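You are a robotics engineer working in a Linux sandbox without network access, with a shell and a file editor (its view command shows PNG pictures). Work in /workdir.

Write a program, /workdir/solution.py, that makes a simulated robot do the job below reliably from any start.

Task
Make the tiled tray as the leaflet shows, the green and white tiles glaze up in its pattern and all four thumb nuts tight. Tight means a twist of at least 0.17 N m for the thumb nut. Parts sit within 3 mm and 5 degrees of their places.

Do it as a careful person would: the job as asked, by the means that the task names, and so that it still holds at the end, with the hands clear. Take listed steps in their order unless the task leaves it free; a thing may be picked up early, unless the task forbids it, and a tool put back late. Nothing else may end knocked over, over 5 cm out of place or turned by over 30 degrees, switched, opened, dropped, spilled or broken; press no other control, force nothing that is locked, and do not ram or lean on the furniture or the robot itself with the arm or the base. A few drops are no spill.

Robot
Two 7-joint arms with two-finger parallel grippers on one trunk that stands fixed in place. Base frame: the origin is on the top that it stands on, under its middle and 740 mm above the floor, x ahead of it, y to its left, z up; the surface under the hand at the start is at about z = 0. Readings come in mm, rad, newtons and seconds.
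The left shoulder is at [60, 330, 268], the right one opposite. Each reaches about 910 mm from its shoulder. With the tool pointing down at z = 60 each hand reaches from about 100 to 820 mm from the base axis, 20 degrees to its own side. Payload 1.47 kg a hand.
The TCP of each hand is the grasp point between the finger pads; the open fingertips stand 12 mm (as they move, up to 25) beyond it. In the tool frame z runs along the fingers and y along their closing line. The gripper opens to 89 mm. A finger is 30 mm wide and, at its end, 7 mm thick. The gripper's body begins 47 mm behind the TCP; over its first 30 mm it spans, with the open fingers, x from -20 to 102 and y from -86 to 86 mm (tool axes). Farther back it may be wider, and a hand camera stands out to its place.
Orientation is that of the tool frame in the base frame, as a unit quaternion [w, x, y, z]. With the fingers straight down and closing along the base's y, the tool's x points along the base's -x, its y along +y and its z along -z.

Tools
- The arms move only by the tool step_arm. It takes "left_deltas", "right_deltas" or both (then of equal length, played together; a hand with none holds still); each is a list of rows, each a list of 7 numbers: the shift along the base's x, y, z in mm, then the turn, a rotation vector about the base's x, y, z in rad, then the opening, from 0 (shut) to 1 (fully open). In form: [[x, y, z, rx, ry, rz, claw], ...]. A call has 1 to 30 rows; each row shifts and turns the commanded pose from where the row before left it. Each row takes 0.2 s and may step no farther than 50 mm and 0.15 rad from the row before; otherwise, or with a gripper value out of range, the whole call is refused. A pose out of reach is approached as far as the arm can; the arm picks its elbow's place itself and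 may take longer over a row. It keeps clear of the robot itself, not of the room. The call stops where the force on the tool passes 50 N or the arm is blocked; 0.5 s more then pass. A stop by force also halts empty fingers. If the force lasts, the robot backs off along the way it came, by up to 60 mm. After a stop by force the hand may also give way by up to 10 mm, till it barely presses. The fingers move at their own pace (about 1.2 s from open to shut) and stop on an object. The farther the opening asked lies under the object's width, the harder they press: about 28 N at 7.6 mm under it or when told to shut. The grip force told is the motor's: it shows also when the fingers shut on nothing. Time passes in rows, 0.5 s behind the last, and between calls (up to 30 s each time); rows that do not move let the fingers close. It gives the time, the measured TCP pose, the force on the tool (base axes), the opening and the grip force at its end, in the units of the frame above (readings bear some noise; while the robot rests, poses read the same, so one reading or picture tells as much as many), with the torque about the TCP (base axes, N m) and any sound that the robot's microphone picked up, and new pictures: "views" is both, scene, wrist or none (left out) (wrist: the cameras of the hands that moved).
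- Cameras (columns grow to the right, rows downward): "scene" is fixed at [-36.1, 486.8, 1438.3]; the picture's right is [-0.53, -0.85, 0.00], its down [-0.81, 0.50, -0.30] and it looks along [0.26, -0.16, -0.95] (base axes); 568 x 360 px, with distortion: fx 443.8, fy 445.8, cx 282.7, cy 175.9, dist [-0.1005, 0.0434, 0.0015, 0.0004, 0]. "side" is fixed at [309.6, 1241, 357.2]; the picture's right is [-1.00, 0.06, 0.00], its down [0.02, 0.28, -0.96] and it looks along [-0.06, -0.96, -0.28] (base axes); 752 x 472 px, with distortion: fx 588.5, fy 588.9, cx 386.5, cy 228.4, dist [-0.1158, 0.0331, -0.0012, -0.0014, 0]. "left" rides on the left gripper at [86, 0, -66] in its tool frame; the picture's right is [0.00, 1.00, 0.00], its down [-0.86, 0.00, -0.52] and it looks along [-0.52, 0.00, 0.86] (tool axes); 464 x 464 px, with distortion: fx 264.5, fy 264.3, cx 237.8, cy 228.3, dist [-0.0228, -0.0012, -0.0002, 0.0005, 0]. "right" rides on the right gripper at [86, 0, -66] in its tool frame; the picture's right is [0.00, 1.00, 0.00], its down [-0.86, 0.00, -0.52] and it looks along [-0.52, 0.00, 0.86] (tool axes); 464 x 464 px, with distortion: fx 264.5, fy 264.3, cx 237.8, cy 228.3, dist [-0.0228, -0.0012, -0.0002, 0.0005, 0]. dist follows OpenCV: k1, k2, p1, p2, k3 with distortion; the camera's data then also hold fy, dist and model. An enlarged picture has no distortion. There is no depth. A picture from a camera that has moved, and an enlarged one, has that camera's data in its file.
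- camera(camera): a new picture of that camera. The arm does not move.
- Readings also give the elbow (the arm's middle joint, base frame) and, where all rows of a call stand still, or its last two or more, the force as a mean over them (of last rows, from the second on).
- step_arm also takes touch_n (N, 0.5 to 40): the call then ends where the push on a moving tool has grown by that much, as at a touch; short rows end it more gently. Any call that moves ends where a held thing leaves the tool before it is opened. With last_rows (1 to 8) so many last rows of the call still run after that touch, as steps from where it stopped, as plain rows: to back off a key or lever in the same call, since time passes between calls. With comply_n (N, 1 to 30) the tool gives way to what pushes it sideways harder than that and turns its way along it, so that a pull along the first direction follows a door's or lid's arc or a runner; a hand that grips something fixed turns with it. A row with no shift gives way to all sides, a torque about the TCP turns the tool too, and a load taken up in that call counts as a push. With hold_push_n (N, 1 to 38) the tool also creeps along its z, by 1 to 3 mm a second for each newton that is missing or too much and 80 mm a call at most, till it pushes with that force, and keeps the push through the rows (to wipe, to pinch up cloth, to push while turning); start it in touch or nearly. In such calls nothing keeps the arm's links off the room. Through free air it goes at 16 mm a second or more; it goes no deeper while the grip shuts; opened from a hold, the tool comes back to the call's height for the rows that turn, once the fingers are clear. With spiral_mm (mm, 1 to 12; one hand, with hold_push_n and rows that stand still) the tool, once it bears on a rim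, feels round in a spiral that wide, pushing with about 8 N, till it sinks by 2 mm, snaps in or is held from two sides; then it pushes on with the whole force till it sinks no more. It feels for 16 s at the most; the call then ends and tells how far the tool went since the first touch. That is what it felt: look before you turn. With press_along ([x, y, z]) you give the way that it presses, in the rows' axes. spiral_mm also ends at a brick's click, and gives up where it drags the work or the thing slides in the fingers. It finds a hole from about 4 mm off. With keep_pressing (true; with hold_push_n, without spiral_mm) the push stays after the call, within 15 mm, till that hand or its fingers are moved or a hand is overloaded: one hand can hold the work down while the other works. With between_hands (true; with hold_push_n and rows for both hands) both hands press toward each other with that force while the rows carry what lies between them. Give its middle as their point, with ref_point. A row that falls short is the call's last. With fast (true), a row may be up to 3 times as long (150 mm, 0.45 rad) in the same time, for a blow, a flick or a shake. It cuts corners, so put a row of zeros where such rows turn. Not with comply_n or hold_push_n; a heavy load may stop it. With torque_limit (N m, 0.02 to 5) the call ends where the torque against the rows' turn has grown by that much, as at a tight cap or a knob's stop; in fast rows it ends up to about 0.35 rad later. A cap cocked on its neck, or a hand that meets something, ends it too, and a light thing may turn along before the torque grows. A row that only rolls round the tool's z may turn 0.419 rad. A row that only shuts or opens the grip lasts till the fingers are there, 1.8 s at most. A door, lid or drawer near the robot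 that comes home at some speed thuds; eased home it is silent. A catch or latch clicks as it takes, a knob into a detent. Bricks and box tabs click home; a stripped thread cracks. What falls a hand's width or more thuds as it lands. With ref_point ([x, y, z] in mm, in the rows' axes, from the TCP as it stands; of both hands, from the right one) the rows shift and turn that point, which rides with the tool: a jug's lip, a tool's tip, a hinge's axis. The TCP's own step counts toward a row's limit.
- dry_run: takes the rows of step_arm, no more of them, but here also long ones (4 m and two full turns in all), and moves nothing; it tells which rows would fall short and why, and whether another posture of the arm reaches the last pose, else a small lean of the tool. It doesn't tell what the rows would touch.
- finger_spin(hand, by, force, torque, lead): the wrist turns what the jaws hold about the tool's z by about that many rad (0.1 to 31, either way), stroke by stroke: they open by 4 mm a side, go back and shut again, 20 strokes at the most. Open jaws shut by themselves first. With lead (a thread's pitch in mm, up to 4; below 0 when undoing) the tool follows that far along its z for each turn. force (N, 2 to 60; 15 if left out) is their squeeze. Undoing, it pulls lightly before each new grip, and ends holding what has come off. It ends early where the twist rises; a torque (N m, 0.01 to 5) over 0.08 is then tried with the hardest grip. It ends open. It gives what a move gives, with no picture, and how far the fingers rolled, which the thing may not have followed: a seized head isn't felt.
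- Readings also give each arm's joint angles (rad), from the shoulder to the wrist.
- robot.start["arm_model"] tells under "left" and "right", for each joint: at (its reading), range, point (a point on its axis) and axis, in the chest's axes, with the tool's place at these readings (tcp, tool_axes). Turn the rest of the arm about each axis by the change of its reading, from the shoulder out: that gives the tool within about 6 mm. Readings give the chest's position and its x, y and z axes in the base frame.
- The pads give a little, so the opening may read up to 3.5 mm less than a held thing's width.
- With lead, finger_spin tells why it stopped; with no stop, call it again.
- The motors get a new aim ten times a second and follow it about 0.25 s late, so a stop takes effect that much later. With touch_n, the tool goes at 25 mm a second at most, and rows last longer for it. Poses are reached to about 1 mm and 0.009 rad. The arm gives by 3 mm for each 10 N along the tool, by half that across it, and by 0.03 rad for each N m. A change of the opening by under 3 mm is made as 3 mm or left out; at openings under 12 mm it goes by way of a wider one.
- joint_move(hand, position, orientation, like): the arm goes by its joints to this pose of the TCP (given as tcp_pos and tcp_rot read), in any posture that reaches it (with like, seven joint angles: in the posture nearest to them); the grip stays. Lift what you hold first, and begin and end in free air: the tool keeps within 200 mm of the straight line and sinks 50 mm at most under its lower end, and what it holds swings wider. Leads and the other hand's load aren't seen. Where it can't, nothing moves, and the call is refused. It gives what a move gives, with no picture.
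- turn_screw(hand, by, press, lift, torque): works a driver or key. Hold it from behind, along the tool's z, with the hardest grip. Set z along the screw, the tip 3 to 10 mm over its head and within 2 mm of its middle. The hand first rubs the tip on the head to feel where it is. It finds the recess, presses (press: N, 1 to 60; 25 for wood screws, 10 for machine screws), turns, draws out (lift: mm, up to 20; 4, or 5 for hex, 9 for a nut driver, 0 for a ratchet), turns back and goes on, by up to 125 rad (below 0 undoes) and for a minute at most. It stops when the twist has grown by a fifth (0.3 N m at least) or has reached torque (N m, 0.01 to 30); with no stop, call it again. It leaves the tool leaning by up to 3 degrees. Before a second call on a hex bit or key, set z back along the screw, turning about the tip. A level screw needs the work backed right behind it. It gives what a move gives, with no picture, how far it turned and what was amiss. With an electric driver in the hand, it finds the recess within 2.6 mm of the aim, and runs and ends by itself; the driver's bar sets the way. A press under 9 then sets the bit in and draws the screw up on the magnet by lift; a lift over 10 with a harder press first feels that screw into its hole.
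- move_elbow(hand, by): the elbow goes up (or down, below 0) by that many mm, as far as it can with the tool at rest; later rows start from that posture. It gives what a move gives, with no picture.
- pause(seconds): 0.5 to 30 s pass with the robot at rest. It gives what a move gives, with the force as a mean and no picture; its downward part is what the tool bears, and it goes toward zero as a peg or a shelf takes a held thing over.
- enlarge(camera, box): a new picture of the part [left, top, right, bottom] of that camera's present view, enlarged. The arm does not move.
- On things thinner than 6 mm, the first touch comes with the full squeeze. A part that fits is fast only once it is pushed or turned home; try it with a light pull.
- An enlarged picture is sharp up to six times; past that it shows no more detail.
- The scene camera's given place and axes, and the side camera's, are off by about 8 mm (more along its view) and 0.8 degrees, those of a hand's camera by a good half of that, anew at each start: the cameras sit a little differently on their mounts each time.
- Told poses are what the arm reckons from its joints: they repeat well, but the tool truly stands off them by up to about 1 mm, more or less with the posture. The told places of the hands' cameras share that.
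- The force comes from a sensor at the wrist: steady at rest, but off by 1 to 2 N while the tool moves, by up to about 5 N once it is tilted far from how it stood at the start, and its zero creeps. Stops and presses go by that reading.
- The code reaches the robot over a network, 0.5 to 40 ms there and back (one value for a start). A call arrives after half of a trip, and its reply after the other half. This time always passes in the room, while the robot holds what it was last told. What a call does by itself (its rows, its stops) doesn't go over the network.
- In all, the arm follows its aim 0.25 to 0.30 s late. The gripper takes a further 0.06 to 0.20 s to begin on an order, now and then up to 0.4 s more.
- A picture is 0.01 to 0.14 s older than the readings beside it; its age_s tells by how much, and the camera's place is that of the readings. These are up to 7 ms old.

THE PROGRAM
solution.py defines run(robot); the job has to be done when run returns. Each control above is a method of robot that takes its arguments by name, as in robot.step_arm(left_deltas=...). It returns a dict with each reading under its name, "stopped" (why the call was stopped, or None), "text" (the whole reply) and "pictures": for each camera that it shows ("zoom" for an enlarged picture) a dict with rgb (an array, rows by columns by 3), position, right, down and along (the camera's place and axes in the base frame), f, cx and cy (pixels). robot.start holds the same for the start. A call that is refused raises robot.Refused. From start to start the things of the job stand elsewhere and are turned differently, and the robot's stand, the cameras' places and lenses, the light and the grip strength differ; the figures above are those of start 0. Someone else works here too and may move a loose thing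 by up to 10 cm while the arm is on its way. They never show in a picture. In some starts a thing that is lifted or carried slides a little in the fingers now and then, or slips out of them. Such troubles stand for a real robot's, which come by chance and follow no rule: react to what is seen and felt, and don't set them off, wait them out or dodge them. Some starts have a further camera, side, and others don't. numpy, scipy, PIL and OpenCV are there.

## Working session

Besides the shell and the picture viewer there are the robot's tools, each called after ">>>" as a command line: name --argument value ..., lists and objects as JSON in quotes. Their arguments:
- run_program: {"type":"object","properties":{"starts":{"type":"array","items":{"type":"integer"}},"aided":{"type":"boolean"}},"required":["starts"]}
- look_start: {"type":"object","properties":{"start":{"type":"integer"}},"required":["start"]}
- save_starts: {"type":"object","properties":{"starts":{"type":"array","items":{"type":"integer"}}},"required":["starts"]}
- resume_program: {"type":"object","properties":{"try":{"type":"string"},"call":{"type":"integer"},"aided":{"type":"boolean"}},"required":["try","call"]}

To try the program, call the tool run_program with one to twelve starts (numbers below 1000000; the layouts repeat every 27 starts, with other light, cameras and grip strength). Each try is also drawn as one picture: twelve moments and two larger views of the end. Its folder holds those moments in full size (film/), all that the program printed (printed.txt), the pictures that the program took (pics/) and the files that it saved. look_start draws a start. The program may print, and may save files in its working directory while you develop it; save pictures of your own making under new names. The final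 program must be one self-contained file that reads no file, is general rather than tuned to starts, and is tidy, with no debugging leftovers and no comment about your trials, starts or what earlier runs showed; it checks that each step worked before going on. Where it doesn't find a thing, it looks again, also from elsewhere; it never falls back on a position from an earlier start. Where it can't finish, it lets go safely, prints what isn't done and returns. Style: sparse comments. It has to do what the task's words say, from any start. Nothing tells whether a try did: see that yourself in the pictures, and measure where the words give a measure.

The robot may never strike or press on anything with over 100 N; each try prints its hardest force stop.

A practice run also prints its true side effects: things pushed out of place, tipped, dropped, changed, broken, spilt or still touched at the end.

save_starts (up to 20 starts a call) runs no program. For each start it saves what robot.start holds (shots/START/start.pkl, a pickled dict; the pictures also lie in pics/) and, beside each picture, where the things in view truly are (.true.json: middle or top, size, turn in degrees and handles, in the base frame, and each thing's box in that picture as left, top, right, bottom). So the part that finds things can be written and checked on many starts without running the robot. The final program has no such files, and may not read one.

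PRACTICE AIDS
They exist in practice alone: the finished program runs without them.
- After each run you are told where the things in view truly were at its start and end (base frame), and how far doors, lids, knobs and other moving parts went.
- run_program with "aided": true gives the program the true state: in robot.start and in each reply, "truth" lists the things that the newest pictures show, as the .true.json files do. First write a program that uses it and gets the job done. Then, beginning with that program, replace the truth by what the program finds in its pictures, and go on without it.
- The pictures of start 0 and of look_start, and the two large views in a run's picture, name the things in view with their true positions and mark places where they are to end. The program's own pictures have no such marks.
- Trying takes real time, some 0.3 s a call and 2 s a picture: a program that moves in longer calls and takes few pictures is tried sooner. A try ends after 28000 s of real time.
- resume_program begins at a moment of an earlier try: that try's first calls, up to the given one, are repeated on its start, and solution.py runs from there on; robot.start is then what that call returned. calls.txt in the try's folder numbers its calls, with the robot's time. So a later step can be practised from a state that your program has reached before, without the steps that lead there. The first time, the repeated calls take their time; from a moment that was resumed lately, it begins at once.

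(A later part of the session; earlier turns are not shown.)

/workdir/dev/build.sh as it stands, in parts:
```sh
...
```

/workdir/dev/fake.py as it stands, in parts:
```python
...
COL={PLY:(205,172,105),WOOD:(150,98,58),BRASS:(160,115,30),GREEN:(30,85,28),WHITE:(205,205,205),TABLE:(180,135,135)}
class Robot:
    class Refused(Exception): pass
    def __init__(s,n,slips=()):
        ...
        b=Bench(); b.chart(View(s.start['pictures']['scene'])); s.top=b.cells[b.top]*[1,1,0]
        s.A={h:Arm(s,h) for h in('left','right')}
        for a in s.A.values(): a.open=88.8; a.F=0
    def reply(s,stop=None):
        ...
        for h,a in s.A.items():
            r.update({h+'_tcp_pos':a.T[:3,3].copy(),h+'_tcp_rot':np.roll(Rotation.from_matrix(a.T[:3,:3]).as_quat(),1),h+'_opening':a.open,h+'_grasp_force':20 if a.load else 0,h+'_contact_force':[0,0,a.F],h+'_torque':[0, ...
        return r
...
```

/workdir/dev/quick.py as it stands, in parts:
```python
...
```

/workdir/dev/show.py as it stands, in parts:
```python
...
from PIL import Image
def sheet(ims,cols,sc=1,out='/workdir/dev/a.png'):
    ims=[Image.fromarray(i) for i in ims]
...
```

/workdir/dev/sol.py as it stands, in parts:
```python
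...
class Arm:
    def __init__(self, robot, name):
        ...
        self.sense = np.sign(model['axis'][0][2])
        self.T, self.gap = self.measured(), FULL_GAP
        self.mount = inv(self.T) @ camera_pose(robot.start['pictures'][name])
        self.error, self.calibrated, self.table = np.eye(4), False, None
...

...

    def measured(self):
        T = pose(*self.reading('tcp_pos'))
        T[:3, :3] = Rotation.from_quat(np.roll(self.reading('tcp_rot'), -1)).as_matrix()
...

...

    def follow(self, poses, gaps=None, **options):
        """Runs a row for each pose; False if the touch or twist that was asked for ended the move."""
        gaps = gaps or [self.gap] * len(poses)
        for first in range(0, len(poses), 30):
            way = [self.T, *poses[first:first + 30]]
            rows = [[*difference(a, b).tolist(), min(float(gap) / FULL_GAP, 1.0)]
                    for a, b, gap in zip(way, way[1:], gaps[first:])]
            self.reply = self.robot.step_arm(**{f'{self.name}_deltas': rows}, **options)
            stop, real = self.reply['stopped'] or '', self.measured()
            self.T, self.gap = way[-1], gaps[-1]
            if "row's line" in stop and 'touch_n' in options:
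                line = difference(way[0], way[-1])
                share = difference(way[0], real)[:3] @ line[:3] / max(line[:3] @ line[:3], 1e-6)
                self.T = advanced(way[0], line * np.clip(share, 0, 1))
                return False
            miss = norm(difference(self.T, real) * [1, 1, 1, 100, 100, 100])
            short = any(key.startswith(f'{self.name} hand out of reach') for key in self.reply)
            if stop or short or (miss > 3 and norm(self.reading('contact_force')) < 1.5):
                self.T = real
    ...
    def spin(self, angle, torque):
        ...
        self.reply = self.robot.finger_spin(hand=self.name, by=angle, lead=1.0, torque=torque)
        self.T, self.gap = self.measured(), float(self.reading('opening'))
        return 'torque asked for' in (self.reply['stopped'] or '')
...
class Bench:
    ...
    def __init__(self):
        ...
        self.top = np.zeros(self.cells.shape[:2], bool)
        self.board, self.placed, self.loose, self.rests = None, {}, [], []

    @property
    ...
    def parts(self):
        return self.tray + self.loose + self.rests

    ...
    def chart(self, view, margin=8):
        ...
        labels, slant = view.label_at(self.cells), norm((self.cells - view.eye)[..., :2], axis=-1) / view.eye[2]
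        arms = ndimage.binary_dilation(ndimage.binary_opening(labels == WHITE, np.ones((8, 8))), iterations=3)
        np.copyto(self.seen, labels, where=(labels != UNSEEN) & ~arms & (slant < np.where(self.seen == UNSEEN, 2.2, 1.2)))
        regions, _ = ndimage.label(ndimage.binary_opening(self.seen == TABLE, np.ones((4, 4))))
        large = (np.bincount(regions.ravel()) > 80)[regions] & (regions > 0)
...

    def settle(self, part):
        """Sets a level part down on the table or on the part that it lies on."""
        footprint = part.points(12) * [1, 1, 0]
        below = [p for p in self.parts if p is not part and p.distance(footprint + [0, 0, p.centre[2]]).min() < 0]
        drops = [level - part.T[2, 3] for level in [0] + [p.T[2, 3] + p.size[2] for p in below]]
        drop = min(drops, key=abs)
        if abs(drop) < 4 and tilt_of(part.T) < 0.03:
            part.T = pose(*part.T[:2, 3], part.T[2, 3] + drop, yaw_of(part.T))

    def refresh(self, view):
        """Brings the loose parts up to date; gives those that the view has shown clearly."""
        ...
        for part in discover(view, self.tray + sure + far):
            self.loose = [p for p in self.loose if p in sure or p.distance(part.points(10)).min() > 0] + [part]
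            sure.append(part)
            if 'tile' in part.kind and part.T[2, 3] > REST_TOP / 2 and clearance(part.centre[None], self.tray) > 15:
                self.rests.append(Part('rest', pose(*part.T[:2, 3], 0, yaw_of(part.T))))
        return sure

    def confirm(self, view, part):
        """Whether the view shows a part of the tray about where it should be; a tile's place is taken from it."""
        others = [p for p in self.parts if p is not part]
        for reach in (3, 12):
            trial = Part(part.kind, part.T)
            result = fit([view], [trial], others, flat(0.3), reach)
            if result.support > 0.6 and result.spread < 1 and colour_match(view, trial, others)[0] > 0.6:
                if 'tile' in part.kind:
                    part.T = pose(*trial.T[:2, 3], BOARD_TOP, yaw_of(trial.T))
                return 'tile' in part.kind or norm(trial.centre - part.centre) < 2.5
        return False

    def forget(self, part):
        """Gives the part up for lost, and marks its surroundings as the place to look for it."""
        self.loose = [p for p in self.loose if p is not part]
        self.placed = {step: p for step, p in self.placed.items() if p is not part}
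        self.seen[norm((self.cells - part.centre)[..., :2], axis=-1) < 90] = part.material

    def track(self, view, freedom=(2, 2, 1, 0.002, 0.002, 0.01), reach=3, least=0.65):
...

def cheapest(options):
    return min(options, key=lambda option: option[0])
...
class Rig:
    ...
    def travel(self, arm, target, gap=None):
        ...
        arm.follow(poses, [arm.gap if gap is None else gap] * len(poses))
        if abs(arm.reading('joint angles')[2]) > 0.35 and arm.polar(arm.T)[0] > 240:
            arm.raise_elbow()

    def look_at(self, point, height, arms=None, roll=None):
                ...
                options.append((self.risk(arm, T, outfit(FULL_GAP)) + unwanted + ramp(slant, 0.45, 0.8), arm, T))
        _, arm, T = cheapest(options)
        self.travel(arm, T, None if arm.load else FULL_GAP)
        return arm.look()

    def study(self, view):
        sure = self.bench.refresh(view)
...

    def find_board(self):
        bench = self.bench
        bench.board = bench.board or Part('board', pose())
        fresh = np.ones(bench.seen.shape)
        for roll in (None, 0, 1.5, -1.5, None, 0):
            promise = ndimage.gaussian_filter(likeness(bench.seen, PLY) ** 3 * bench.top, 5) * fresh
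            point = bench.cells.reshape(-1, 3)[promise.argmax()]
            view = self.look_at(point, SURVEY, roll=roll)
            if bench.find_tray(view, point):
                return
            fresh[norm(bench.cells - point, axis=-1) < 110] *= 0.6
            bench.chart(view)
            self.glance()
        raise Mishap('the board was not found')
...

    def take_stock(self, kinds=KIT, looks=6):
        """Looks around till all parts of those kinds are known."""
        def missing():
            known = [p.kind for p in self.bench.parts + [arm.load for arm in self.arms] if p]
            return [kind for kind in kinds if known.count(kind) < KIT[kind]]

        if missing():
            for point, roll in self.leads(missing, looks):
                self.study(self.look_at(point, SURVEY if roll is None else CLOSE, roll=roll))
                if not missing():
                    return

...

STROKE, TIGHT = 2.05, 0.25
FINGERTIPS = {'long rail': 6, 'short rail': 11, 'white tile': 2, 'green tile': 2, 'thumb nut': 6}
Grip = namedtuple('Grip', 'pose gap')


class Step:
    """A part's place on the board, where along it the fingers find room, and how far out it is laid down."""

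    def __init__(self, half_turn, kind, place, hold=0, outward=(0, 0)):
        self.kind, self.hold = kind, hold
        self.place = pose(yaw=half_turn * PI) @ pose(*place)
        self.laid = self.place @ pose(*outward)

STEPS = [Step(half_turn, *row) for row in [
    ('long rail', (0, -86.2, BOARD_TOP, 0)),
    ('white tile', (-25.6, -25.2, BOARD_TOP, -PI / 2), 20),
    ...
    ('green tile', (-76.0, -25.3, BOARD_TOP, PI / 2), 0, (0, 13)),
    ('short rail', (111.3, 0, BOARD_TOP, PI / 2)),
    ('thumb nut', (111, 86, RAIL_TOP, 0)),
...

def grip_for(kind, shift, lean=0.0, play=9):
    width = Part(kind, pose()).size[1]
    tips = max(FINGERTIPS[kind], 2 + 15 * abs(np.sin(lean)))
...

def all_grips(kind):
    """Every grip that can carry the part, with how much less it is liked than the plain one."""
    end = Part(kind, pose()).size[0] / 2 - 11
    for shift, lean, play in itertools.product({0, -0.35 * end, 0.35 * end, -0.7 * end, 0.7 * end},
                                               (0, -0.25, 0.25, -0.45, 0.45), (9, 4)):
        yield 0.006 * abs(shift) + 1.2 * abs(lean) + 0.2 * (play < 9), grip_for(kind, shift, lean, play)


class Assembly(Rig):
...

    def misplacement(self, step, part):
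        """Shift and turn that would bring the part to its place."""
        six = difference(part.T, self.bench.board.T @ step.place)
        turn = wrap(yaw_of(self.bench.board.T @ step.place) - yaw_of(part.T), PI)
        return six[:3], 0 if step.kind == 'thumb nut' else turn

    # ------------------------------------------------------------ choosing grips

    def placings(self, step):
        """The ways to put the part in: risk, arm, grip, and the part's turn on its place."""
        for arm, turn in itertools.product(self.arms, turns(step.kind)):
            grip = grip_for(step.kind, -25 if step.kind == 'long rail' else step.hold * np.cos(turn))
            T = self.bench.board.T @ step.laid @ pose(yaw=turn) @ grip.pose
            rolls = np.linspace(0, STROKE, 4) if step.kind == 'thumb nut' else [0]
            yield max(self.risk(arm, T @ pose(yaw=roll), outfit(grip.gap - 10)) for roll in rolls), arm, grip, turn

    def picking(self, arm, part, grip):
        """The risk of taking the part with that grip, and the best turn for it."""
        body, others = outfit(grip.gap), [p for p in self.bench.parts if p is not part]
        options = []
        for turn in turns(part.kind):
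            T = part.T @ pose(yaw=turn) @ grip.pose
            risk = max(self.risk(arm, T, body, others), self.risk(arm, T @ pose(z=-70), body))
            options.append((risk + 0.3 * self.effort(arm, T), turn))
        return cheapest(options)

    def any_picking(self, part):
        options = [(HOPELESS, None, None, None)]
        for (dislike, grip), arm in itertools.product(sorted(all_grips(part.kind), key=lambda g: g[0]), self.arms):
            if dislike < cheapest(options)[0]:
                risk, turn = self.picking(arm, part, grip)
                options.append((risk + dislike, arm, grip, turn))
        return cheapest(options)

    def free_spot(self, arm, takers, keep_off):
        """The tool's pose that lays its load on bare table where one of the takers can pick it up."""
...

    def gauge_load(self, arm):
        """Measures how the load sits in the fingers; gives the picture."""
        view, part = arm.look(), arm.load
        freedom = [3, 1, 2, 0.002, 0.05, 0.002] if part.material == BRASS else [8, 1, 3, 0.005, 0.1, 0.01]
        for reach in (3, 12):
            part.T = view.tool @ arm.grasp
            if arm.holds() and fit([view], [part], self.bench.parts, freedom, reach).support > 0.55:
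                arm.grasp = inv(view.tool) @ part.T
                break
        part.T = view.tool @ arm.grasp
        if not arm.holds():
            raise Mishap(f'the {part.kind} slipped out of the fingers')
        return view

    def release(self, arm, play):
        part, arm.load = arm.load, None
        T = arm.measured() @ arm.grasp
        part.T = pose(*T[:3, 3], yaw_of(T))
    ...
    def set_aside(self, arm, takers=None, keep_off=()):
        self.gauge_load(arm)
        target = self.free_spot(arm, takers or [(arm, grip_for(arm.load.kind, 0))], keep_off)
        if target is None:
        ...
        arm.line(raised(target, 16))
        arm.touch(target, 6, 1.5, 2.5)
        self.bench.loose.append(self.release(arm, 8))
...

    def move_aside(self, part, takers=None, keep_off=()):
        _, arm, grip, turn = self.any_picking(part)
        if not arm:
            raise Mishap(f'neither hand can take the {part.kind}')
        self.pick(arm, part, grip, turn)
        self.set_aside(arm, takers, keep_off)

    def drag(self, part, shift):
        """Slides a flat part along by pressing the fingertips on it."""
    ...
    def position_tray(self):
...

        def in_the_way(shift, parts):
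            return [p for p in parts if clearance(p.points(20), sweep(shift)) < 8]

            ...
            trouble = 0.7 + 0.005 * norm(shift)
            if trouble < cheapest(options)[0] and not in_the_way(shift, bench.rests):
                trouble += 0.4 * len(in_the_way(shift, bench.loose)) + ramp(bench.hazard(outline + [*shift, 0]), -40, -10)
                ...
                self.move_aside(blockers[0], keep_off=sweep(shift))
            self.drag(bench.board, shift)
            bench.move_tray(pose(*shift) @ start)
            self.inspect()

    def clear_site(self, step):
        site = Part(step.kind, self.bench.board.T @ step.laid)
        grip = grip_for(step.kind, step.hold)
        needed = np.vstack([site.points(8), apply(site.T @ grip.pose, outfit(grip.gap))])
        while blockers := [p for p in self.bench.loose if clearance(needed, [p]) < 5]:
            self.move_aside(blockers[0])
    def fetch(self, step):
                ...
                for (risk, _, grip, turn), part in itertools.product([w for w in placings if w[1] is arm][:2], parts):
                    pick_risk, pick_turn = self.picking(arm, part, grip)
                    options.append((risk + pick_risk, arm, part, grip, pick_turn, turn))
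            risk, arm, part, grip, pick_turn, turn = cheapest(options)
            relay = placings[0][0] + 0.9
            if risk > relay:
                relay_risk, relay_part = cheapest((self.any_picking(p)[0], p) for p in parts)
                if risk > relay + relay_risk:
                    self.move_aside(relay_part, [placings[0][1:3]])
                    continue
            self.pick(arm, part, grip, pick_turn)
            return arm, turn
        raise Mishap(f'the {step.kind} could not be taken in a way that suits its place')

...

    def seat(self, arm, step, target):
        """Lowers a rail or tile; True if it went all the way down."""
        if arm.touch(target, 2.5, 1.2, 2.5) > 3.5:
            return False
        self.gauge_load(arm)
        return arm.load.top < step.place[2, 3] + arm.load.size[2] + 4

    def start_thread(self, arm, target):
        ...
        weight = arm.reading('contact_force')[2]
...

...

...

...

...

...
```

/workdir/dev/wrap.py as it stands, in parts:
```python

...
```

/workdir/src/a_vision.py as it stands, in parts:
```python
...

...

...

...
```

```bash
cd /workdir && cat > /tmp/e2.py <<'E'
import sys; sys.path.insert(0,'/workdir/dev')
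from ed import Ed
e=Ed('b')
e.r("        self.T, self.gap = self.measured(), FULL_GAP\n","        self.gap = FULL_GAP\n")
e.r("    def measured(self):\n","    @property\n    def T(self):\n")
e.d('follow','''
    def follow(self, poses, gaps=None, **options):
        """Runs a row for each pose; False if the touch or twist that was asked for ended the move."""
        gaps = gaps or [self.gap] * len(poses)
        rows = [[*difference(a, b).tolist(), min(float(gap) / FULL_GAP, 1.0)]
                for a, b, gap in zip([self.T, *poses], poses, gaps)]
        for first in range(0, len(rows), 30):
            last = min(first + 30, len(rows)) - 1
            self.reply = self.robot.step_arm(**{f'{self.name}_deltas': rows[first:last + 1]}, **options)
            stop, self.gap = self.reply['stopped'] or '', gaps[last]
            if 'left the tool' in stop:
                raise Mishap('the part slipped out of the fingers')
            if stop and options:
                return False
            if stop or norm(difference(poses[last], self.T) * [1, 1, 1, 100, 100, 100]) > 12:
                raise Mishap(f'the {self.name} hand did not get to its aim')
        return True
''')
e.d('touch','''
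    def shift(self, x=0.0, y=0.0, z=0.0):
        self.line(pose(x, y, z) @ self.T, 10)

    def hover(self, target, height):
        """Comes down to that height over the target in stages, each of which corrects the last one's error."""
        for above in (7, 3, 0):
            self.line(raised(target, height + above), 10)

    def touch(self, target, beyond, step, force=2.5):
        """Goes along the fingers to the target and beyond till it touches; gives how far it stayed short."""
        short = -(inv(target) @ self.T)[2, 3]
        for _ in range(3):
            self.line(self.T @ pose(z=short + beyond), step, touch_n=force)
            before, short = short, -(inv(target) @ self.T)[2, 3]
            if short < 2 or short > before - 0.7:
                break
        return short

    def circle(self, radius):
        """Rubs the load round on what it bears on, pressing lightly."""
        centre = self.T
        radii = radius * np.r_[0, 0.5, np.ones(17), 0.5, 0]
        self.follow([pose(r * np.cos(i * PI / 8), r * np.sin(i * PI / 8), -1.3) @ centre for i, r in enumerate(radii)]
                    + [centre])
''')
e.d('raise_elbow','''
    def unwind(self):
        """Brings the elbow back over the line from the shoulder to the hand."""
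        like, (_, bearing, _, roll, _, _) = self.reading('joint angles'), self.polar(self.T)
        like[::2] = self.sense * bearing, 0, 0, -self.sense * roll
        self.reply = self.robot.joint_move(hand=self.name, position=self.reading('tcp_pos').tolist(),
                                           orientation=self.reading('tcp_rot').tolist(), like=like.tolist())
''')
e.r("self.T, self.gap = self.measured(), float(self.reading('opening'))","self.gap = float(self.reading('opening'))")
e.w()

e=Ed('c')
e.r("        self.board, self.placed, self.loose, self.rests = None, {}, [], []\n","        self.unsearched = np.ones(self.cells.shape[:2])\n        self.board, self.placed, self.loose = None, {}, []\n")
e.r("self.tray + self.loose + self.rests","self.tray + self.loose")
e.r("""        arms = ndimage.binary_dilation(ndimage.binary_opening(labels == WHITE, np.ones((8, 8))), iterations=3)
        np.copyto(self.seen, labels, where=(labels != UNSEEN) & ~arms & (slant < np.where(self.seen == UNSEEN, 2.2, 1.2)))
""","""        hidden = (wider_than(labels == WHITE, 80) | wider_than(labels != TABLE, 150)) & ~np.isin(labels, (TABLE, PLY))
        np.copyto(self.seen, labels, where=(labels != UNSEEN) & ~hidden & (slant < np.where(self.seen == UNSEEN, 2.2, 1.2)))
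""")
e.d('settle','''
    def settle(self, part):
        """Sets a level part down on the table, on a rest or on the part that it lies on."""
        footprint = part.points(12) * [1, 1, 0]
        below = [p for p in self.parts if p is not part and p.distance(footprint + [0, 0, p.centre[2]]).min() < 0]
        levels = [0] + ([p.T[2, 3] + p.size[2] for p in below] or [REST_TOP * part.is_tile])
        level = min(levels, key=lambda z: abs(z - part.T[2, 3]))
        if abs(level - part.T[2, 3]) < 4 and tilt_of(part.T) < 0.03:
            part.T = pose(*part.T[:2, 3], level, yaw_of(part.T))
''')
e.r("""            self.loose = [p for p in self.loose if p in sure or p.distance(part.points(10)).min() > 0] + [part]
            sure.append(part)
            if 'tile' in part.kind and part.T[2, 3] > REST_TOP / 2 and clearance(part.centre[None], self.tray) > 15:
                self.rests.append(Part('rest', pose(*part.T[:2, 3], 0, yaw_of(part.T))))
""","""            self.loose = [p for p in self.loose if p in sure or p.distance(part.points(10)).min() > 0] + [part]
            sure.append(part)
""")
e.d('confirm','''
    def confirm(self, view, part):
        """Whether the view shows a part of the tray about where it should be; a tile's place is taken from it."""
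        others = [p for p in self.parts if p is not part]
        for reach in (3, 12) if part.is_tile else (3,):
            trial = Part(part.kind, part.T)
            result = fit([view], [trial], others, flat(0.3), reach)
            if result.support > 0.6 and colour_match(view, trial, others)[0] > 0.6:
                if not part.is_tile:
                    return True
                if result.spread < 1:
                    part.T = pose(*trial.T[:2, 3], BOARD_TOP, yaw_of(trial.T))
                    return True
        return False
''')
e.r("""        self.seen[norm((self.cells - part.centre)[..., :2], axis=-1) < 90] = part.material
""","""        distance = norm((self.cells - part.centre)[..., :2], axis=-1)
        self.seen[distance < 60], self.unsearched[distance < 300] = part.material, 1
""")
e.d('leads','''
    def lead(self, kinds):
        """The most promising place to look for parts of those kinds, and how often it has been searched."""
        open_cells = self.top.copy()
        for part in self.parts if 'board' not in kinds else []:
            open_cells[open_cells] = part.distance(self.cells[open_cells]) > 20
        promise = [ndimage.gaussian_filter((8 * likeness(self.seen, MATERIAL[kind]) ** 2 + 0.3 * (self.seen != TABLE))
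                                           * open_cells, np.sqrt(Part(kind, pose()).size[1]) / 3) for kind in kinds]
        best = (np.max(promise, 0) * self.unsearched).argmax()
        point, searched = self.cells.reshape(-1, 3)[best], round(-np.log(self.unsearched.flat[best]))
        self.unsearched[norm(self.cells - point, axis=-1) < 100] /= np.e
        return point, searched
''')
e.r("def cheapest(options):",'''def wider_than(mask, width):
    """The regions of a mask of cells that are at least that wide."""
    core = ndimage.distance_transform_edt(mask) > width / 2 / CELL
    return core.any() & (ndimage.distance_transform_edt(~core) < width / 2 / CELL + 2)


def cheapest(options):''')
e.w()

e=Ed('d')
e.r("""        if abs(arm.reading('joint angles')[2]) > 0.35 and arm.polar(arm.T)[0] > 240:
            arm.raise_elbow()
""","")
e.r("""        self.travel(arm, T, None if arm.load else FULL_GAP)
""","""        self.travel(arm, T, None if arm.load else FULL_GAP)
        if risk < 0.5 and not arm.load and norm(arm.reading('joint angles')[[2, 4]] / [1.2, 0.7]) > 1:
            arm.unwind()
""")
e.r("        _, arm, T = cheapest(options)\n","        risk, arm, T = cheapest(options)\n")
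e.d('leads')
e.d('find_board','''
    def find_board(self):
        bench = self.bench
        bench.board = bench.board or Part('board', pose())
        for roll in (None, 0, 1.5, -1.5, None, 0):
            point, _ = bench.lead(['board'])
            view = self.look_at(point, SURVEY, roll=roll)
            if bench.find_tray(view, point):
                return
            bench.chart(view)
            self.glance()
        raise Mishap('the board was not found')
''')
e.d('take_stock','''
    def take_stock(self, kinds=KIT, looks=6):
        """Looks around till all parts of those kinds are known."""
        for _ in range(looks):
            known = [p.kind for p in self.bench.parts + [arm.load for arm in self.arms] if p]
            missing = [kind for kind in kinds if known.count(kind) < KIT[kind]]
            if not missing:
                return
            point, searched = self.bench.lead(missing)
            self.study(self.look_at(point, (SURVEY, CLOSE)[searched % 2], roll=(None, 1.7, -1.7, 0, None)[searched % 5]))
''')
e.w()

e=Ed('e')
e.r("Grip = namedtuple('Grip', 'pose gap')\n","")
e.r("('long rail', (0, -86.2, BOARD_TOP, 0)),","('long rail', (0, -86.6, BOARD_TOP, 0), -38, (0, 0.6)),")
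e.r("('short rail', (111.3, 0, BOARD_TOP, PI / 2)),","('short rail', (111.6, 0, BOARD_TOP, PI / 2), -14, (0, 0.6)),")
e.r('''"""A part's place on the board, where along it the fingers find room, and how far out it is laid down."""''','''"""A part's place on the board, where along it the fingers hold it, and how far off its place it is laid down."""''')
e.r("hold=0, outward=(0, 0)):","hold=0, offset=(0, 0)):").r("pose(*outward)","pose(*offset)")
e.d('grip_for','''
def grip_for(kind, shift=0.0, lean=0.0):
    """The tool's pose in the part's frame."""
    tips = max(FINGERTIPS[kind], 2 + 15 * abs(np.sin(lean)))
    return tool_pose(shift, 0, tips, 0) @ twist([0, 0, 0, 0, lean, 0]) @ pose(z=-tip_reach(size_of(kind)[1]))
''')
e.d('all_grips','''
def all_grips(kind):
    """Every grip that can carry the part, with how much less it is liked than the plain one."""
    end = size_of(kind)[0] / 2 - 11
    ways = itertools.product({0, -0.35 * end, 0.35 * end, -0.7 * end, 0.7 * end}, (0, -0.25, 0.25, -0.45, 0.45))
    return sorted([(0.006 * abs(shift) + 1.2 * abs(lean), grip_for(kind, shift, lean)) for shift, lean in ways],
                  key=lambda way: way[0])
''')
e.d('placings','''
    def placings(self, step):
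        """The ways to put the part in: risk, arm, grip, and the part's turn on its place."""
        body = outfit(size_of(step.kind)[1] + 8)
        for arm, turn in itertools.product(self.arms, turns(step.kind)):
            grip = grip_for(step.kind, step.hold * (np.cos(turn) if 'tile' in step.kind else 1))
            T = self.bench.board.T @ step.laid @ pose(yaw=turn) @ grip
            rolls = np.linspace(0, STROKE, 4) if step.kind == 'thumb nut' else [0]
            yield max(self.risk(arm, T @ pose(yaw=roll), body) for roll in rolls), arm, grip, turn
''')
e.d('picking','''
    def picking(self, arm, part, grip):
        """The risk of taking the part with that grip, and the best way to do it."""
        others, options = [p for p in self.bench.parts if p is not part], [(HOPELESS, None)]
        for (dislike, play), turn in itertools.product(((0, 9), (0.15, 4)), turns(part.kind)):
            if dislike < cheapest(options)[0]:
                T, gap = part.T @ pose(yaw=turn) @ grip, part.size[1] + 2 * play
                risk = max(self.risk(arm, T, outfit(gap), others), self.risk(arm, T @ pose(z=-70), outfit(gap)))
                options.append((risk + dislike + 0.3 * self.effort(arm, T), (arm, part, grip, turn, gap)))
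        return cheapest(options)
''')
e.d('any_picking','''
    def any_picking(self, part):
        options = [(HOPELESS, None)]
        for (dislike, grip), arm in itertools.product(all_grips(part.kind), self.arms):
            if dislike < cheapest(options)[0]:
                risk, way = self.picking(arm, part, grip)
                options.append((risk + dislike, way))
        return cheapest(options)
''')
e.d('pick','''
    def pick(self, arm, part, grip, turn, gap):
        bench = self.bench
        part.T = part.T @ pose(yaw=turn)
        self.travel(arm, part.T @ grip @ pose(z=-70), gap)
        view = arm.look()
        if part not in self.study(view) and (part not in bench.loose or colour_match(view, part, bench.parts)[0] < 0.8):
            if part in bench.loose or len(bench.known(part.kind)) < KIT[part.kind]:
                bench.forget(part)
            raise Mishap(f'the {part.kind} is no longer where it was')
        bench.settle(part)
        target = part.T @ grip
        arm.line(target @ pose(z=-34))
        arm.line(target @ pose(z=-22))
        if arm.touch(target, 0, 4, 4) > 2:
            raise Mishap(f'the fingers found no room beside the {part.kind}')
        if abs(arm.grip(part.size[1] - 10) - part.size[1] + 0.5) > 3:
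            raise Mishap(f'the fingers missed the {part.kind}')
        bench.loose.remove(part)
        arm.load, arm.grasp = part, inv(grip)
        self.rise(arm)
        if not arm.holds():
            raise Mishap(f'the {part.kind} slipped out of the fingers')
''')
e.d('gauge_load','''
    def gauge_load(self, arm):
        """Measures how the load sits in the fingers; gives the picture."""
        view, part = arm.look(), arm.load
        if not arm.holds():
            raise Mishap(f'the {part.kind} slipped out of the fingers')
        freedom = [3, 1, 2, 0.002, 0.05, 0.002] if part.material == BRASS else [8, 1, 3, 0.005, 0.1, 0.01]
        trials = [(0.45, part.T)]
        for reach in (3, 6, 12):
            if cheapest(trials)[0] > 0.12:
                part.T = trials[0][1]
                doubt = 1 - fit([view], [part], self.bench.parts, freedom, reach).support
                trials.append((doubt + 0.01 * norm(difference(trials[0][1], part.T)), part.T))
        part.T = cheapest(trials)[1]
        arm.grasp = inv(view.tool) @ part.T
        return view
''')
e.r("T = arm.measured() @ arm.grasp","T = arm.T @ arm.grasp")
e.r("grip_for(arm.load.kind, 0))]","grip_for(arm.load.kind))]")
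e.r("arm.touch(target, 6, 1.5, 2.5)","arm.touch(target, 6, 1.5)")
e.d('move_aside','''
    def move_aside(self, part, takers=None, keep_off=()):
        _, way = self.any_picking(part)
        if not way:
            raise Mishap(f'neither hand can take the {part.kind}')
        self.pick(*way)
        self.set_aside(way[0], takers, keep_off)
''')
e.d('drag','''
    def drag(self, part, goal):
        """Slides a tile or the board to the goal by pressing the spread fingertips on it."""
        gap, press, spread, quarters = (56, 1.7, 0, (1, 3)) if part.is_tile else (FULL_GAP, 5, 40, range(4))
        motion, options = goal @ inv(part.T), []
        for arm, u, v, quarter in itertools.product(self.arms, {-spread, 0, spread}, {-spread, 0, spread}, quarters):
            T = part.T @ tool_pose(u, v, part.size[2] + tip_reach(gap), quarter * PI / 2)
            rails = [p for p in self.bench.tray if p.material == WOOD]
            risk = max(self.risk(arm, T, outfit(gap), rails), self.risk(arm, motion @ T, outfit(gap)))
            options.append((risk + self.effort(arm, T) + 0.003 * np.hypot(u, v), arm, T))
        _, arm, T = cheapest(options)
        self.travel(arm, T, gap)
        self.make_way(arm, [motion @ T])
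        arm.line(raised(T, 6), 16)
        if abs(arm.touch(T, 4, 0.7)) > 3:
            raise Mishap(f'the {part.kind} is not at the height that was expected')
        arm.shift(z=-press)
        arm.line(motion @ arm.T, 3, 0.02)
        self.rise(arm)
''')
e.r("""            if trouble < cheapest(options)[0] and not in_the_way(shift, bench.rests):""","""            if trouble < cheapest(options)[0] and not in_the_way(shift, [p for p in bench.loose if p.is_tile], 25):""")
e.r("""        def in_the_way(shift, parts):
            return [p for p in parts if clearance(p.points(20), sweep(shift)) < 8]""","""        def in_the_way(shift, parts, margin=8):
            return [p for p in parts if clearance(p.points(20), sweep(shift)) < margin]""")
e.r("""            self.drag(bench.board, shift)
            bench.move_tray(pose(*shift) @ start)
            self.inspect()
""","""            self.drag(bench.board, pose(*shift) @ start)
            bench.move_tray(pose(*shift) @ start)
            self.inspect()
""")
e.r("""        grip = grip_for(step.kind, step.hold)
        needed = np.vstack([site.points(8), apply(site.T @ grip.pose, outfit(grip.gap))])
""","""        needed = np.vstack([site.points(8), apply(site.T @ grip_for(step.kind, step.hold), outfit(site.size[1] + 10))])
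""")
e.r("""                    pick_risk, pick_turn = self.picking(arm, part, grip)
                    options.append((risk + pick_risk, arm, part, grip, pick_turn, turn))
            risk, arm, part, grip, pick_turn, turn = cheapest(options)
""","""                    pick_risk, way = self.picking(arm, part, grip)
                    options.append((risk + pick_risk, way, turn))
            risk, way, turn = cheapest(options)
""")
e.r("if risk > relay + relay_risk:","if risk > relay + relay_risk or not way:")
e.r("""            self.pick(arm, part, grip, pick_turn)
            return arm, turn
""","""            self.pick(*way)
            return way[0], turn
""")
e.d('seat','''
    def seat(self, arm, step, target):
        """Lowers a rail or tile, feeling for the way in; True if it went all the way down."""
        for radius in (0, 0.8) if arm.load.is_tile else (0, 0.8, 1.4, 2.0, 1.4):
            if radius:
                arm.circle(radius)
            if arm.touch(target, 3, 1.2) < 3.5:
                self.gauge_load(arm)
                if arm.load.top < step.place[2, 3] + arm.load.size[2] + 4:
                    if not arm.load.is_tile:
                        arm.shift(*1.6 * unit(arm.load.centre - self.bench.board.centre)[:2])
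                    return True
        return False
''')
e.d('start_thread','''
    def start_thread(self, arm, target):
        """Sets the nut on the stud and gives it a first turn; True if it then withstands a light pull."""
        weight = arm.reading('contact_force')[2]
        if arm.touch(target, -2, 0.5, 2) > STUD_TOP - RAIL_TOP + 3:
            return False
        arm.shift(z=-0.7)
        nut = arm.T @ arm.grasp
        arm.follow([nut @ pose(z=-a / (2 * PI), yaw=-a) @ inv(arm.grasp) for a in np.linspace(0, STROKE, 15)[1:]])
        for pull, back in ((2.2, 1.5), (1.8, 3.3)):
            arm.shift(z=pull)
            if weight - arm.reading('contact_force')[2] > 1.3:
                arm.shift(z=-back)
                return True
        return False
''')
e.d('put_in','''
    def put_in(self, step):
        bench = self.bench
        arm, turn = self.fetch(step)
        site = step.laid @ pose(yaw=turn)
        for offset in ((0, 0), (0, 0), (0, 1), (0.9, -0.5), (-0.9, -0.5)):
            target = self.line_up(arm, site @ pose(*offset))
            arm.line(self.lifted(arm, target), 10)
            arm.hover(target, STUD_TOP + 4 - step.place[2, 3])
            if self.start_thread(arm, target) if step.kind == 'thumb nut' else self.seat(arm, step, target):
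                part = bench.placed[step] = self.release(arm, 3 if 'tile' in step.kind else 4)
                if not part.is_tile:
                    part.T = raised(bench.board.T @ step.place, THREAD * (part.material == BRASS))
                return arm, bench.board.T @ site
        raise Mishap(f'the {step.kind} does not go into its place')
''')
e.r("STROKE, TIGHT = 2.05, 0.25","THREAD, STROKE, TIGHT = 5.6, 2.05, 0.25")
e.d('tighten','''
    def tighten(self, step, arm=None, site=None):
        """Runs the nut down with quick strokes, and tightens it with ones that feel the torque."""
        nut, grip = self.bench.placed[step], grip_for(step.kind)
        shut, free = 16, 29
        if arm:
            start = site @ grip
            arm.roll_to(raised(start, 3))
        else:
            _, arm, _, turn = cheapest(self.placings(step))
            start = self.bench.board.T @ step.place @ pose(yaw=turn) @ grip
            self.travel(arm, start, free + 6)
            arm.line(raised(start, 5), 5)
        arm.line(start)
        arm.grip(shut)
        arc = [pose(z=a / (2 * PI), yaw=a) for a in np.linspace(0, STROKE, 6)]
        stroke, gaps = arc[1:] + arc[::-1] + arc[:1], [shut] * 5 + [free] * 6 + [shut]
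        for _ in range(int((nut.T[2, 3] - RAIL_TOP - 1.3) * PI / STROKE)):
            if abs(arm.reading('opening') - 2 * NUT_RADIUS) > 3:
                raise Mishap('the fingers lost the thumb nut')
            nut.T = raised(nut.T, -STROKE / PI)
            if not arm.follow([arm.T @ T for T in stroke * 2], gaps * 2, torque_limit=0.12):
                break
        for _ in range(24):
            if abs(wrap(yaw_of(arm.T) - yaw_of(start))) > 0.1:
                arm.grip(max(free, arm.gap))
                arm.roll_to(start)
            if arm.spin(STROKE, TIGHT):
                nut.T = self.bench.board.T @ step.place
                self.tight.add(step)
                return
        raise Mishap('the thumb nut does not get tight')
''')
e.d('slide_home','''
    def slide_home(self, step):
        tile, home = self.bench.placed[step], self.bench.board.T @ step.place
        tile.T = pose(*tile.T[:2, 3], BOARD_TOP, yaw_of(tile.T))
        goal = home @ pose(yaw=PI * (home[:2, 0] @ tile.T[:2, 0] < 0))
        self.drag(tile, goal)
        tile.T = goal
''')
e.d('misplacement','''
    def misplacement(self, step, part):
        """How far the part is off its place, in mm or in half degrees of turn, whichever is more."""
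        off = inv(self.bench.board.T @ step.place) @ part.T
        return max(norm(off[:2, 3]), np.degrees(abs(wrap(yaw_of(off), PI))) * 0.7)
''')
e.r("-norm(self.misplacement(step, tile)[0][:2])","-self.misplacement(step, tile)")
e.w()
e=Ed('a')
e.r("def bore_outline():",'''def size_of(kind):
    return Part(kind, pose()).size


def bore_outline():''').w()
Ed('c').r("Part(kind, pose()).size[1]","size_of(kind)[1]").w()

e=Ed('/workdir/dev/wrap.py')
e.r("    if isinstance(a, Grip): return 'G(%.0f t%.0f g%.0f)' % (a.pose[0, 3], np.degrees(tilt_of(a.pose)), a.gap)\n","")
e.r("'F%s dev%s open%.1f' % (a.reading('contact_force'), difference(a.T, a.measured())[[0, 1, 2, 5]] * [1, 1, 1, 1000], a.reading('opening'))","'F%s %s open%.1f' % (a.reading('contact_force'), 'dev%s' % (difference(_[0], a.T)[[0, 1, 5]] * [1, 1, 1000]) if _ and np.ndim(_[0]) else '', a.reading('opening'))")
e.r("trace(Arm, 'raise_elbow', False, True, lambda a: a.reading('joint angles'))","trace(Arm, 'unwind', False, True, lambda a: '%s %s' % (a.reading('joint angles'), fT(a.T))); trace(Arm, 'circle')")
e.r("risk %.2f max %.2f q3 %.2f' % (p[0], p[3], len(r), k[0], max(k), arm.reading('joint angles')[2]))","risk %.2f max %.2f q35 %s elb %.0f' % (p[0], p[3], len(r), k[0], max(k), arm.reading('joint angles')[[2, 4]], norm(arm.reading('elbow') - arm.joints(arm.T)[1])))")
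e.r("    _init(self, robot); JOB = self\n","""    _init(self, robot); JOB = self
    if DEV.get('state'): restore(self, DEV['state'])
def state(j):
    b = j.bench; pp = lambda p: (p.kind, p.T)
    return zlib.compress(pickle.dumps(dict(arms=[dict(error=a.error, mount=a.mount, table=a.table, gap=a.gap, calibrated=True) for a in j.arms],
        bench=dict(empty=b.empty, depth=b.depth.astype(np.float32), seen=b.seen, top=b.top, unsearched=b.unsearched), board=pp(b.board),
        start={'arm_model': SPY.start['arm_model'], 'pictures': {h: {k: v for k, v in SPY.start['pictures'][h].items() if k != 'rgb'} for h in ('left', 'right')}},
        placed={STEPS.index(s): pp(p) for s, p in b.placed.items()}, loose=[pp(p) for p in b.loose], tight=[STEPS.index(s) for s in j.tight])))
def restore(j, s):
    b = j.bench; vars(b).update(s['bench']); b.board = Part(*s['board']); b.loose = [Part(*p) for p in s['loose']]
    b.placed = {STEPS[i]: Part(*p) for i, p in s['placed'].items()}; j.tight = {STEPS[i] for i in s['tight']}
    for a, d in zip(j.arms, s['arms']): vars(a).update(d)
    j.survey = lambda: None
_build = Assembly.build
def build(j, steps):
    if DEV.get('state') and len(steps) <= len(DEV['state']['placed']): return
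    SPY.states[len(SPY.rec)] = state(j); P('BUILD', len(steps) - 1); return _build(j, steps)
Assembly.build = build
""")
e.r("import pickle, traceback, sys, os","import pickle, traceback, sys, os, zlib, base64")
e.r("    def __getattr__(s, name):","        s.states = {}\n        if DEV.get('state'): s.start = {**s.start, **DEV['state']['start']}\n    def __getattr__(s, name):")
e.r("open('rec.pkl', 'wb'))","open('rec.pkl', 'wb')); pickle.dump(SPY.states, open('states.pkl', 'wb'))")
e.w()
E
python3 /tmp/e2.py && cat > dev/mkres.py <<'E'
# mkres.py RUN CALL -> dev/res.py ; resume at the printed call
import sys,pickle,base64
S=pickle.load(open('/workdir/runs/%s/states.pkl'%sys.argv[1].replace('_','_start'),'rb')); i=max(k for k in S if k<=int(sys.argv[2])); print('call',i)
open('/workdir/dev/res.py','w').write("DEV['state']=pickle.loads(zlib.decompress(base64.b64decode(%r)))\n"%base64.b64encode(S[i]))
E
dev/build.sh dev/quick.py && cd dev && python3 - <<'E'
import re
t=open('fake.py').read()
t=t.replace("s.A={h:Arm(s,h) for h in('left','right')}","s.A={h:FArm(s,h) for h in('left','right')}").replace("class Robot:","class FArm(Arm):\n    T=None\n    def __init__(s,r,h): s.T=Arm(r,h).T; super().__init__(r,h)\nclass Robot:",1)
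open('fake.py','w').write(t)
E
(timeout 500 python3 fake.py 4 & timeout 500 python3 fake.py 13; wait)
```

```text
4 )
  File "/workdir/solution.py", line 991, in survey
    self.bench.chart(arm.look())
                     ~~~~~~~~^^
  File "/workdir/solution.py", line 1521, in look
    load=arm.load and (arm.load.kind, arm.load.T), tray=[(p.kind, p.T) for p in b.tray], loose=[(p.kind, p.T) for p in b.loose + b.rests])
                                                                                                                                 ^^^^^^^
AttributeError: 'Bench' object has no attribute 'rests'

sim 1 real 0 cpu 1 placed 0 tight 0 []
13 )
  File "/workdir/solution.py", line 991, in survey
    self.bench.chart(arm.look())
                     ~~~~~~~~^^
  File "/workdir/solution.py", line 1521, in look
    load=arm.load and (arm.load.kind, arm.load.T), tray=[(p.kind, p.T) for p in b.tray], loose=[(p.kind, p.T) for p in b.loose + b.rests])
                                                                                                                                 ^^^^^^^
AttributeError: 'Bench' object has no attribute 'rests'

sim 1 real 0 cpu 1 placed 0 tight 0 []
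```

```bash
cd /workdir && sed -i 's/b.loose + b.rests/b.loose/' dev/wrap.py && sed -i "s/h+'_torque':\[0,0,0\],/h+'_torque':[0,0,0],h+'_elbow':a.joints(a.T)[1],/" dev/fake.py && dev/build.sh dev/quick.py && cd dev && (timeout 500 python3 fake.py 4 & timeout 500 python3 fake.py 13; wait); grep -c "new" /tmp/fake4.txt; awk '$1<75' /tmp/fake4.txt | cut -c1-140 | tail -32
```

```text
4 The tray is not finished: a green tile is not in its place. Still to be fitted: green tile, thumb nut, thumb nut, thumb nut, thumb nut.
sim 1591 real 150 cpu 149 placed 9 tight 0 ['155:the green tile has slid too far in the fingers', '206:the green tile has slid too far in the fingers', '225:the green tile has slid too far in the fingers', '647:the green tile is not at the height that was expected', '744:the green tile is not at the height that was expected', '803:the green tile is not at the height that was expected', '822:the green tile is not at the height that was expe
13 sim 1963 real 165 cpu 164 placed 14 tight 4 ['104:the white tile is no longer where it was', '160:the green tile is no longer where it was', '173:the green tile has slid too far in the fingers', '229:the green tile has slid too far in the fingers', '653:the green tile is not at the height that was expected', '698:the green tile is not at the height that was expected', '958:the green tile is not at the height that was expected']
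14
  32   38  go L (325.0,566.2,300.0|162.4) r355 roll-1.0 rows6 risk 0.01 max 0.01 q35 [0. 0.] elb 0
  34   40  + new wt(261.3,581.5,21.8|8.2) err[ 5.3 -1.5  9.8]0.2
  34   40  BUILD 0
  34   40  drag b(284.9,187.0,0.0|-75.9) (344.9,187.0,0.0|-75.9)
  34   40   go L (284.9,187.0,69.3|104.1) r267 roll-0.8 rows16 risk 0.01 max 0.01 q35 [0. 0.] elb 0
  34   40   go R (400.0,-330.0,330.0|174.0) r340 roll-0.1 rows7 risk 0.02 max 0.02 q35 [0. 0.] elb 0
  38   49   touch (284.9,187.0,22.4|104.1) 4 -> -0.00 F[0. 0. 0.] dev[0. 0. 0.] open88.8
  41   56  inspect
  41   56   go L (349.9,167.4,170.0|104.1) r332 roll-0.8 rows3 risk 0.01 max 0.01 q35 [0. 0.] elb 0
  43   57   track view -> True ['1.00/1.00/0.11'] b(345.1,187.1,0.0|-75.8) err[0.1 0.1]0.2
  43   57  put_in S0
  43   57   pick L lr(241.9,-120.2,0.4|88.2) (-38.0,0.0,31.4|-0.0) 0 36.00
  43   57    go L (240.7,-158.1,101.8|88.2) r520 roll-0.4 rows10 risk 0.00 max 0.01 q35 [0. 0.] elb 0
  43   57    go R (298.8,-403.9,330.0|156.8) r250 roll-0.1 rows3 risk 0.28 max 0.28 q35 [0. 0.] elb 0
  49   64    touch (239.8,-158.2,31.4|88.2) 0 -> -0.00 F[0. 0. 0.] dev[0. 0. 0.] open36.0
  51   66   go L (300.2,136.5,76.4|104.2) r308 roll-0.6 rows11 risk 0.00 max 0.00 q35 [0. 0.] elb 0
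  53   68   gauge_load L -> view ['1.00/0.65/0.14'] grasp(36.5,0.1,-31.3|0.0) err[ 0.3 -1.7  0.1]0.2
  53   68   track view -> True ['1.00/0.40/0.16'] b(344.8,187.2,0.0|-75.7) err[-0.2  0.2]0.3
  58   78   touch (270.6,130.6,41.3|104.2) 3 -> 0.52 F[0. 0. 0.] dev[-0.  0.  0.] open17.6
  59   78   gauge_load L -> view ['1.00/0.65/0.15'] grasp(36.2,0.1,-31.3|0.0) err[ 0.4 -2.   0.1]0.2
  61   79  inspect
  62   80   go L (356.9,171.0,170.0|126.7) r337 roll-0.4 rows3 risk 0.00 max 0.00 q35 [0. 0.] elb 0
  64   81   track view -> True ['0.98/0.82/0.10'] b(345.0,187.1,0.0|-75.8) err[-0.   0.1]0.2
  64   81   confirm view lr(261.0,165.9,10.0|-75.8) -> True ['1.00/0.97/0.26'] rel(0.0,-86.6,10.0|-0.0) err[ 1.4 -1.5  0. ]0.2
  64   81  BUILD 1
  64   81  put_in S1
  64   81   pick L lr(287.7,-100.1,0.6|90.2) (-38.0,0.0,31.4|-0.0) 0 26.00
  64   81    go L (287.8,-138.1,102.0|90.2) r521 roll-0.4 rows9 risk 0.00 max 0.00 q35 [0. 0.] elb 0
  69   87    touch (287.2,-138.2,31.4|90.2) 0 -> -0.00 F[0. 0. 0.] dev[ 0.  0. -0.] open26.0
  71   89   go L (408.6,164.1,76.4|104.2) r386 roll-0.9 rows12 risk 0.01 max 0.01 q35 [0. 0.] elb 0
  73   92   gauge_load L -> view ['1.00/0.65/0.14'] grasp(36.1,0.1,-31.3|0.0) err[ 0.4 -2.1  0.1]0.2
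  73   92   track view -> True ['1.00/0.32/0.15'] b(345.2,186.8,0.0|-75.8) err[ 0.2 -0.2]0.2
```

```bash
cd /workdir && grep mount /tmp/fake4.txt /tmp/fake13.txt; python3 - <<'E'
import sys; sys.path.insert(0,'/workdir/dev')
from ed import Ed
Ed('/workdir/dev/fake.py').r("                    for b in p.body: poly(apply(p.T,box_points([b],1000)),COL[p.material])","""                    for b in p.body: poly(apply(p.T,box_points([b],1000)),np.array(COL[p.material])*(.45 if p.is_tile else 1))
                    if p.is_tile: poly(apply(p.T,box_points([(-50,-24.5,8,50,24.5,8)],1000)),COL[p.material])""").r("S.DEV['out']=f'/tmp/fake{n}.txt';","os.makedirs(f'/workdir/runs/f_start{n}',exist_ok=True); os.chdir(f'/workdir/runs/f_start{n}'); S.DEV['steps']=int(os.environ.get('STEPS',0));").w()
E
cd dev; STEPS=1 python3 fake.py 4; python3 tv.py 2 1.5 f_4:53 59
```

```text
/tmp/fake4.txt:  17   18   mount [-0.3 -0.5  1.  -0.2  1.4 -4.1] 1.00 b(285.0,186.9,0.0|-75.8) err[ 0.  -0.1]0.2
/tmp/fake4.txt:  27   35   mount [ 0.   0.1  1.3  1.2  0.5 -2.5] 1.00 b(284.9,187.0,0.0|-75.9) err[-0.1 -0. ]0.1
/tmp/fake13.txt:  18   22   mount [ 0.1  0.3  1.3  1.8 -0.  -0.5] 1.00 b(356.9,-133.1,0.0|-76.0) err[-0.1 -0.1]0.0
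/tmp/fake13.txt:  28   38   mount [-0.2 -0.1  1.4  0.5  0.9 -0.7] 1.00 b(357.0,-133.0,0.0|-75.9) err[ 0. -0.]0.1
4 sim 67 real 6 cpu 7 placed 1 tight 0 []
```

View /workdir/dev/a.png

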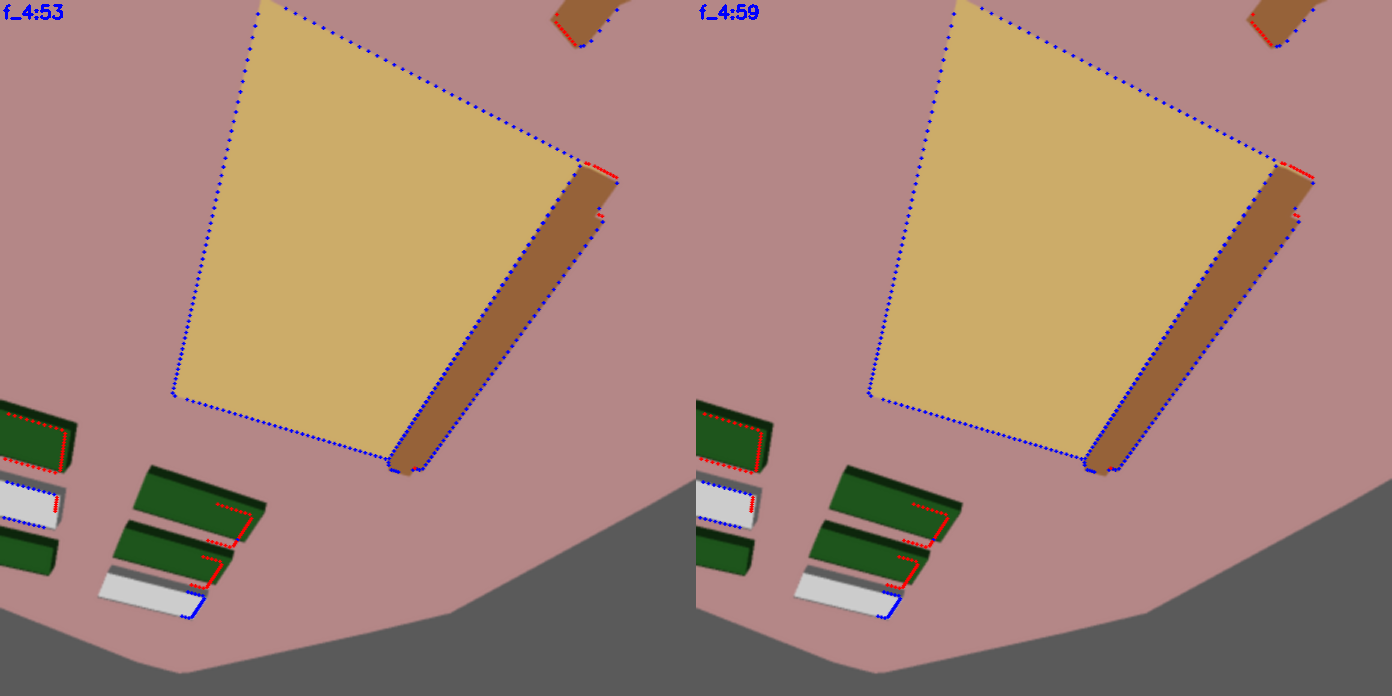

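```bash
cd /workdir/dev; grep gauge ../runs/f_start4/out.txt; python3 -c "
from tv import *
i=[int(l.split()[0]) for l in open('../runs/f_start4/out.txt') if 'gauge' in l][0]
v,b=snap('f_4',i); p=v.load; a=draw(v,[p],b.parts,sc=3)
print(six(inv(v.tool)@p.T),fit([v],[p],b.parts,[8,1,3,.005,.1,.01],3),six(inv(v.tool)@p.T))
c=draw(v,[p],b.parts,sc=3); sheet([a[100:500,500:900],c[100:500,500:900],c[992:,500:900]],3)
"
```

```text
  42   53   gauge_load L -> view ['1.00/0.65/0.14'] grasp(36.4,0.1,-31.3|0.0) err[ 0.4 -1.8  0.1]0.2
  48   62   gauge_load L -> view ['1.00/0.65/0.14'] grasp(36.1,0.1,-31.3|0.0) err[ 0.4 -2.1  0.1]0.2
[ -38.     0.    31.4 -180.     0.  -180. ] Fit(support=np.float64(1.0), share=np.float64(0.6507936507936508), spread=np.float64(0.13908732463045667)) [-36.36   0.09  31.31 179.99  -0.08 179.99]
```

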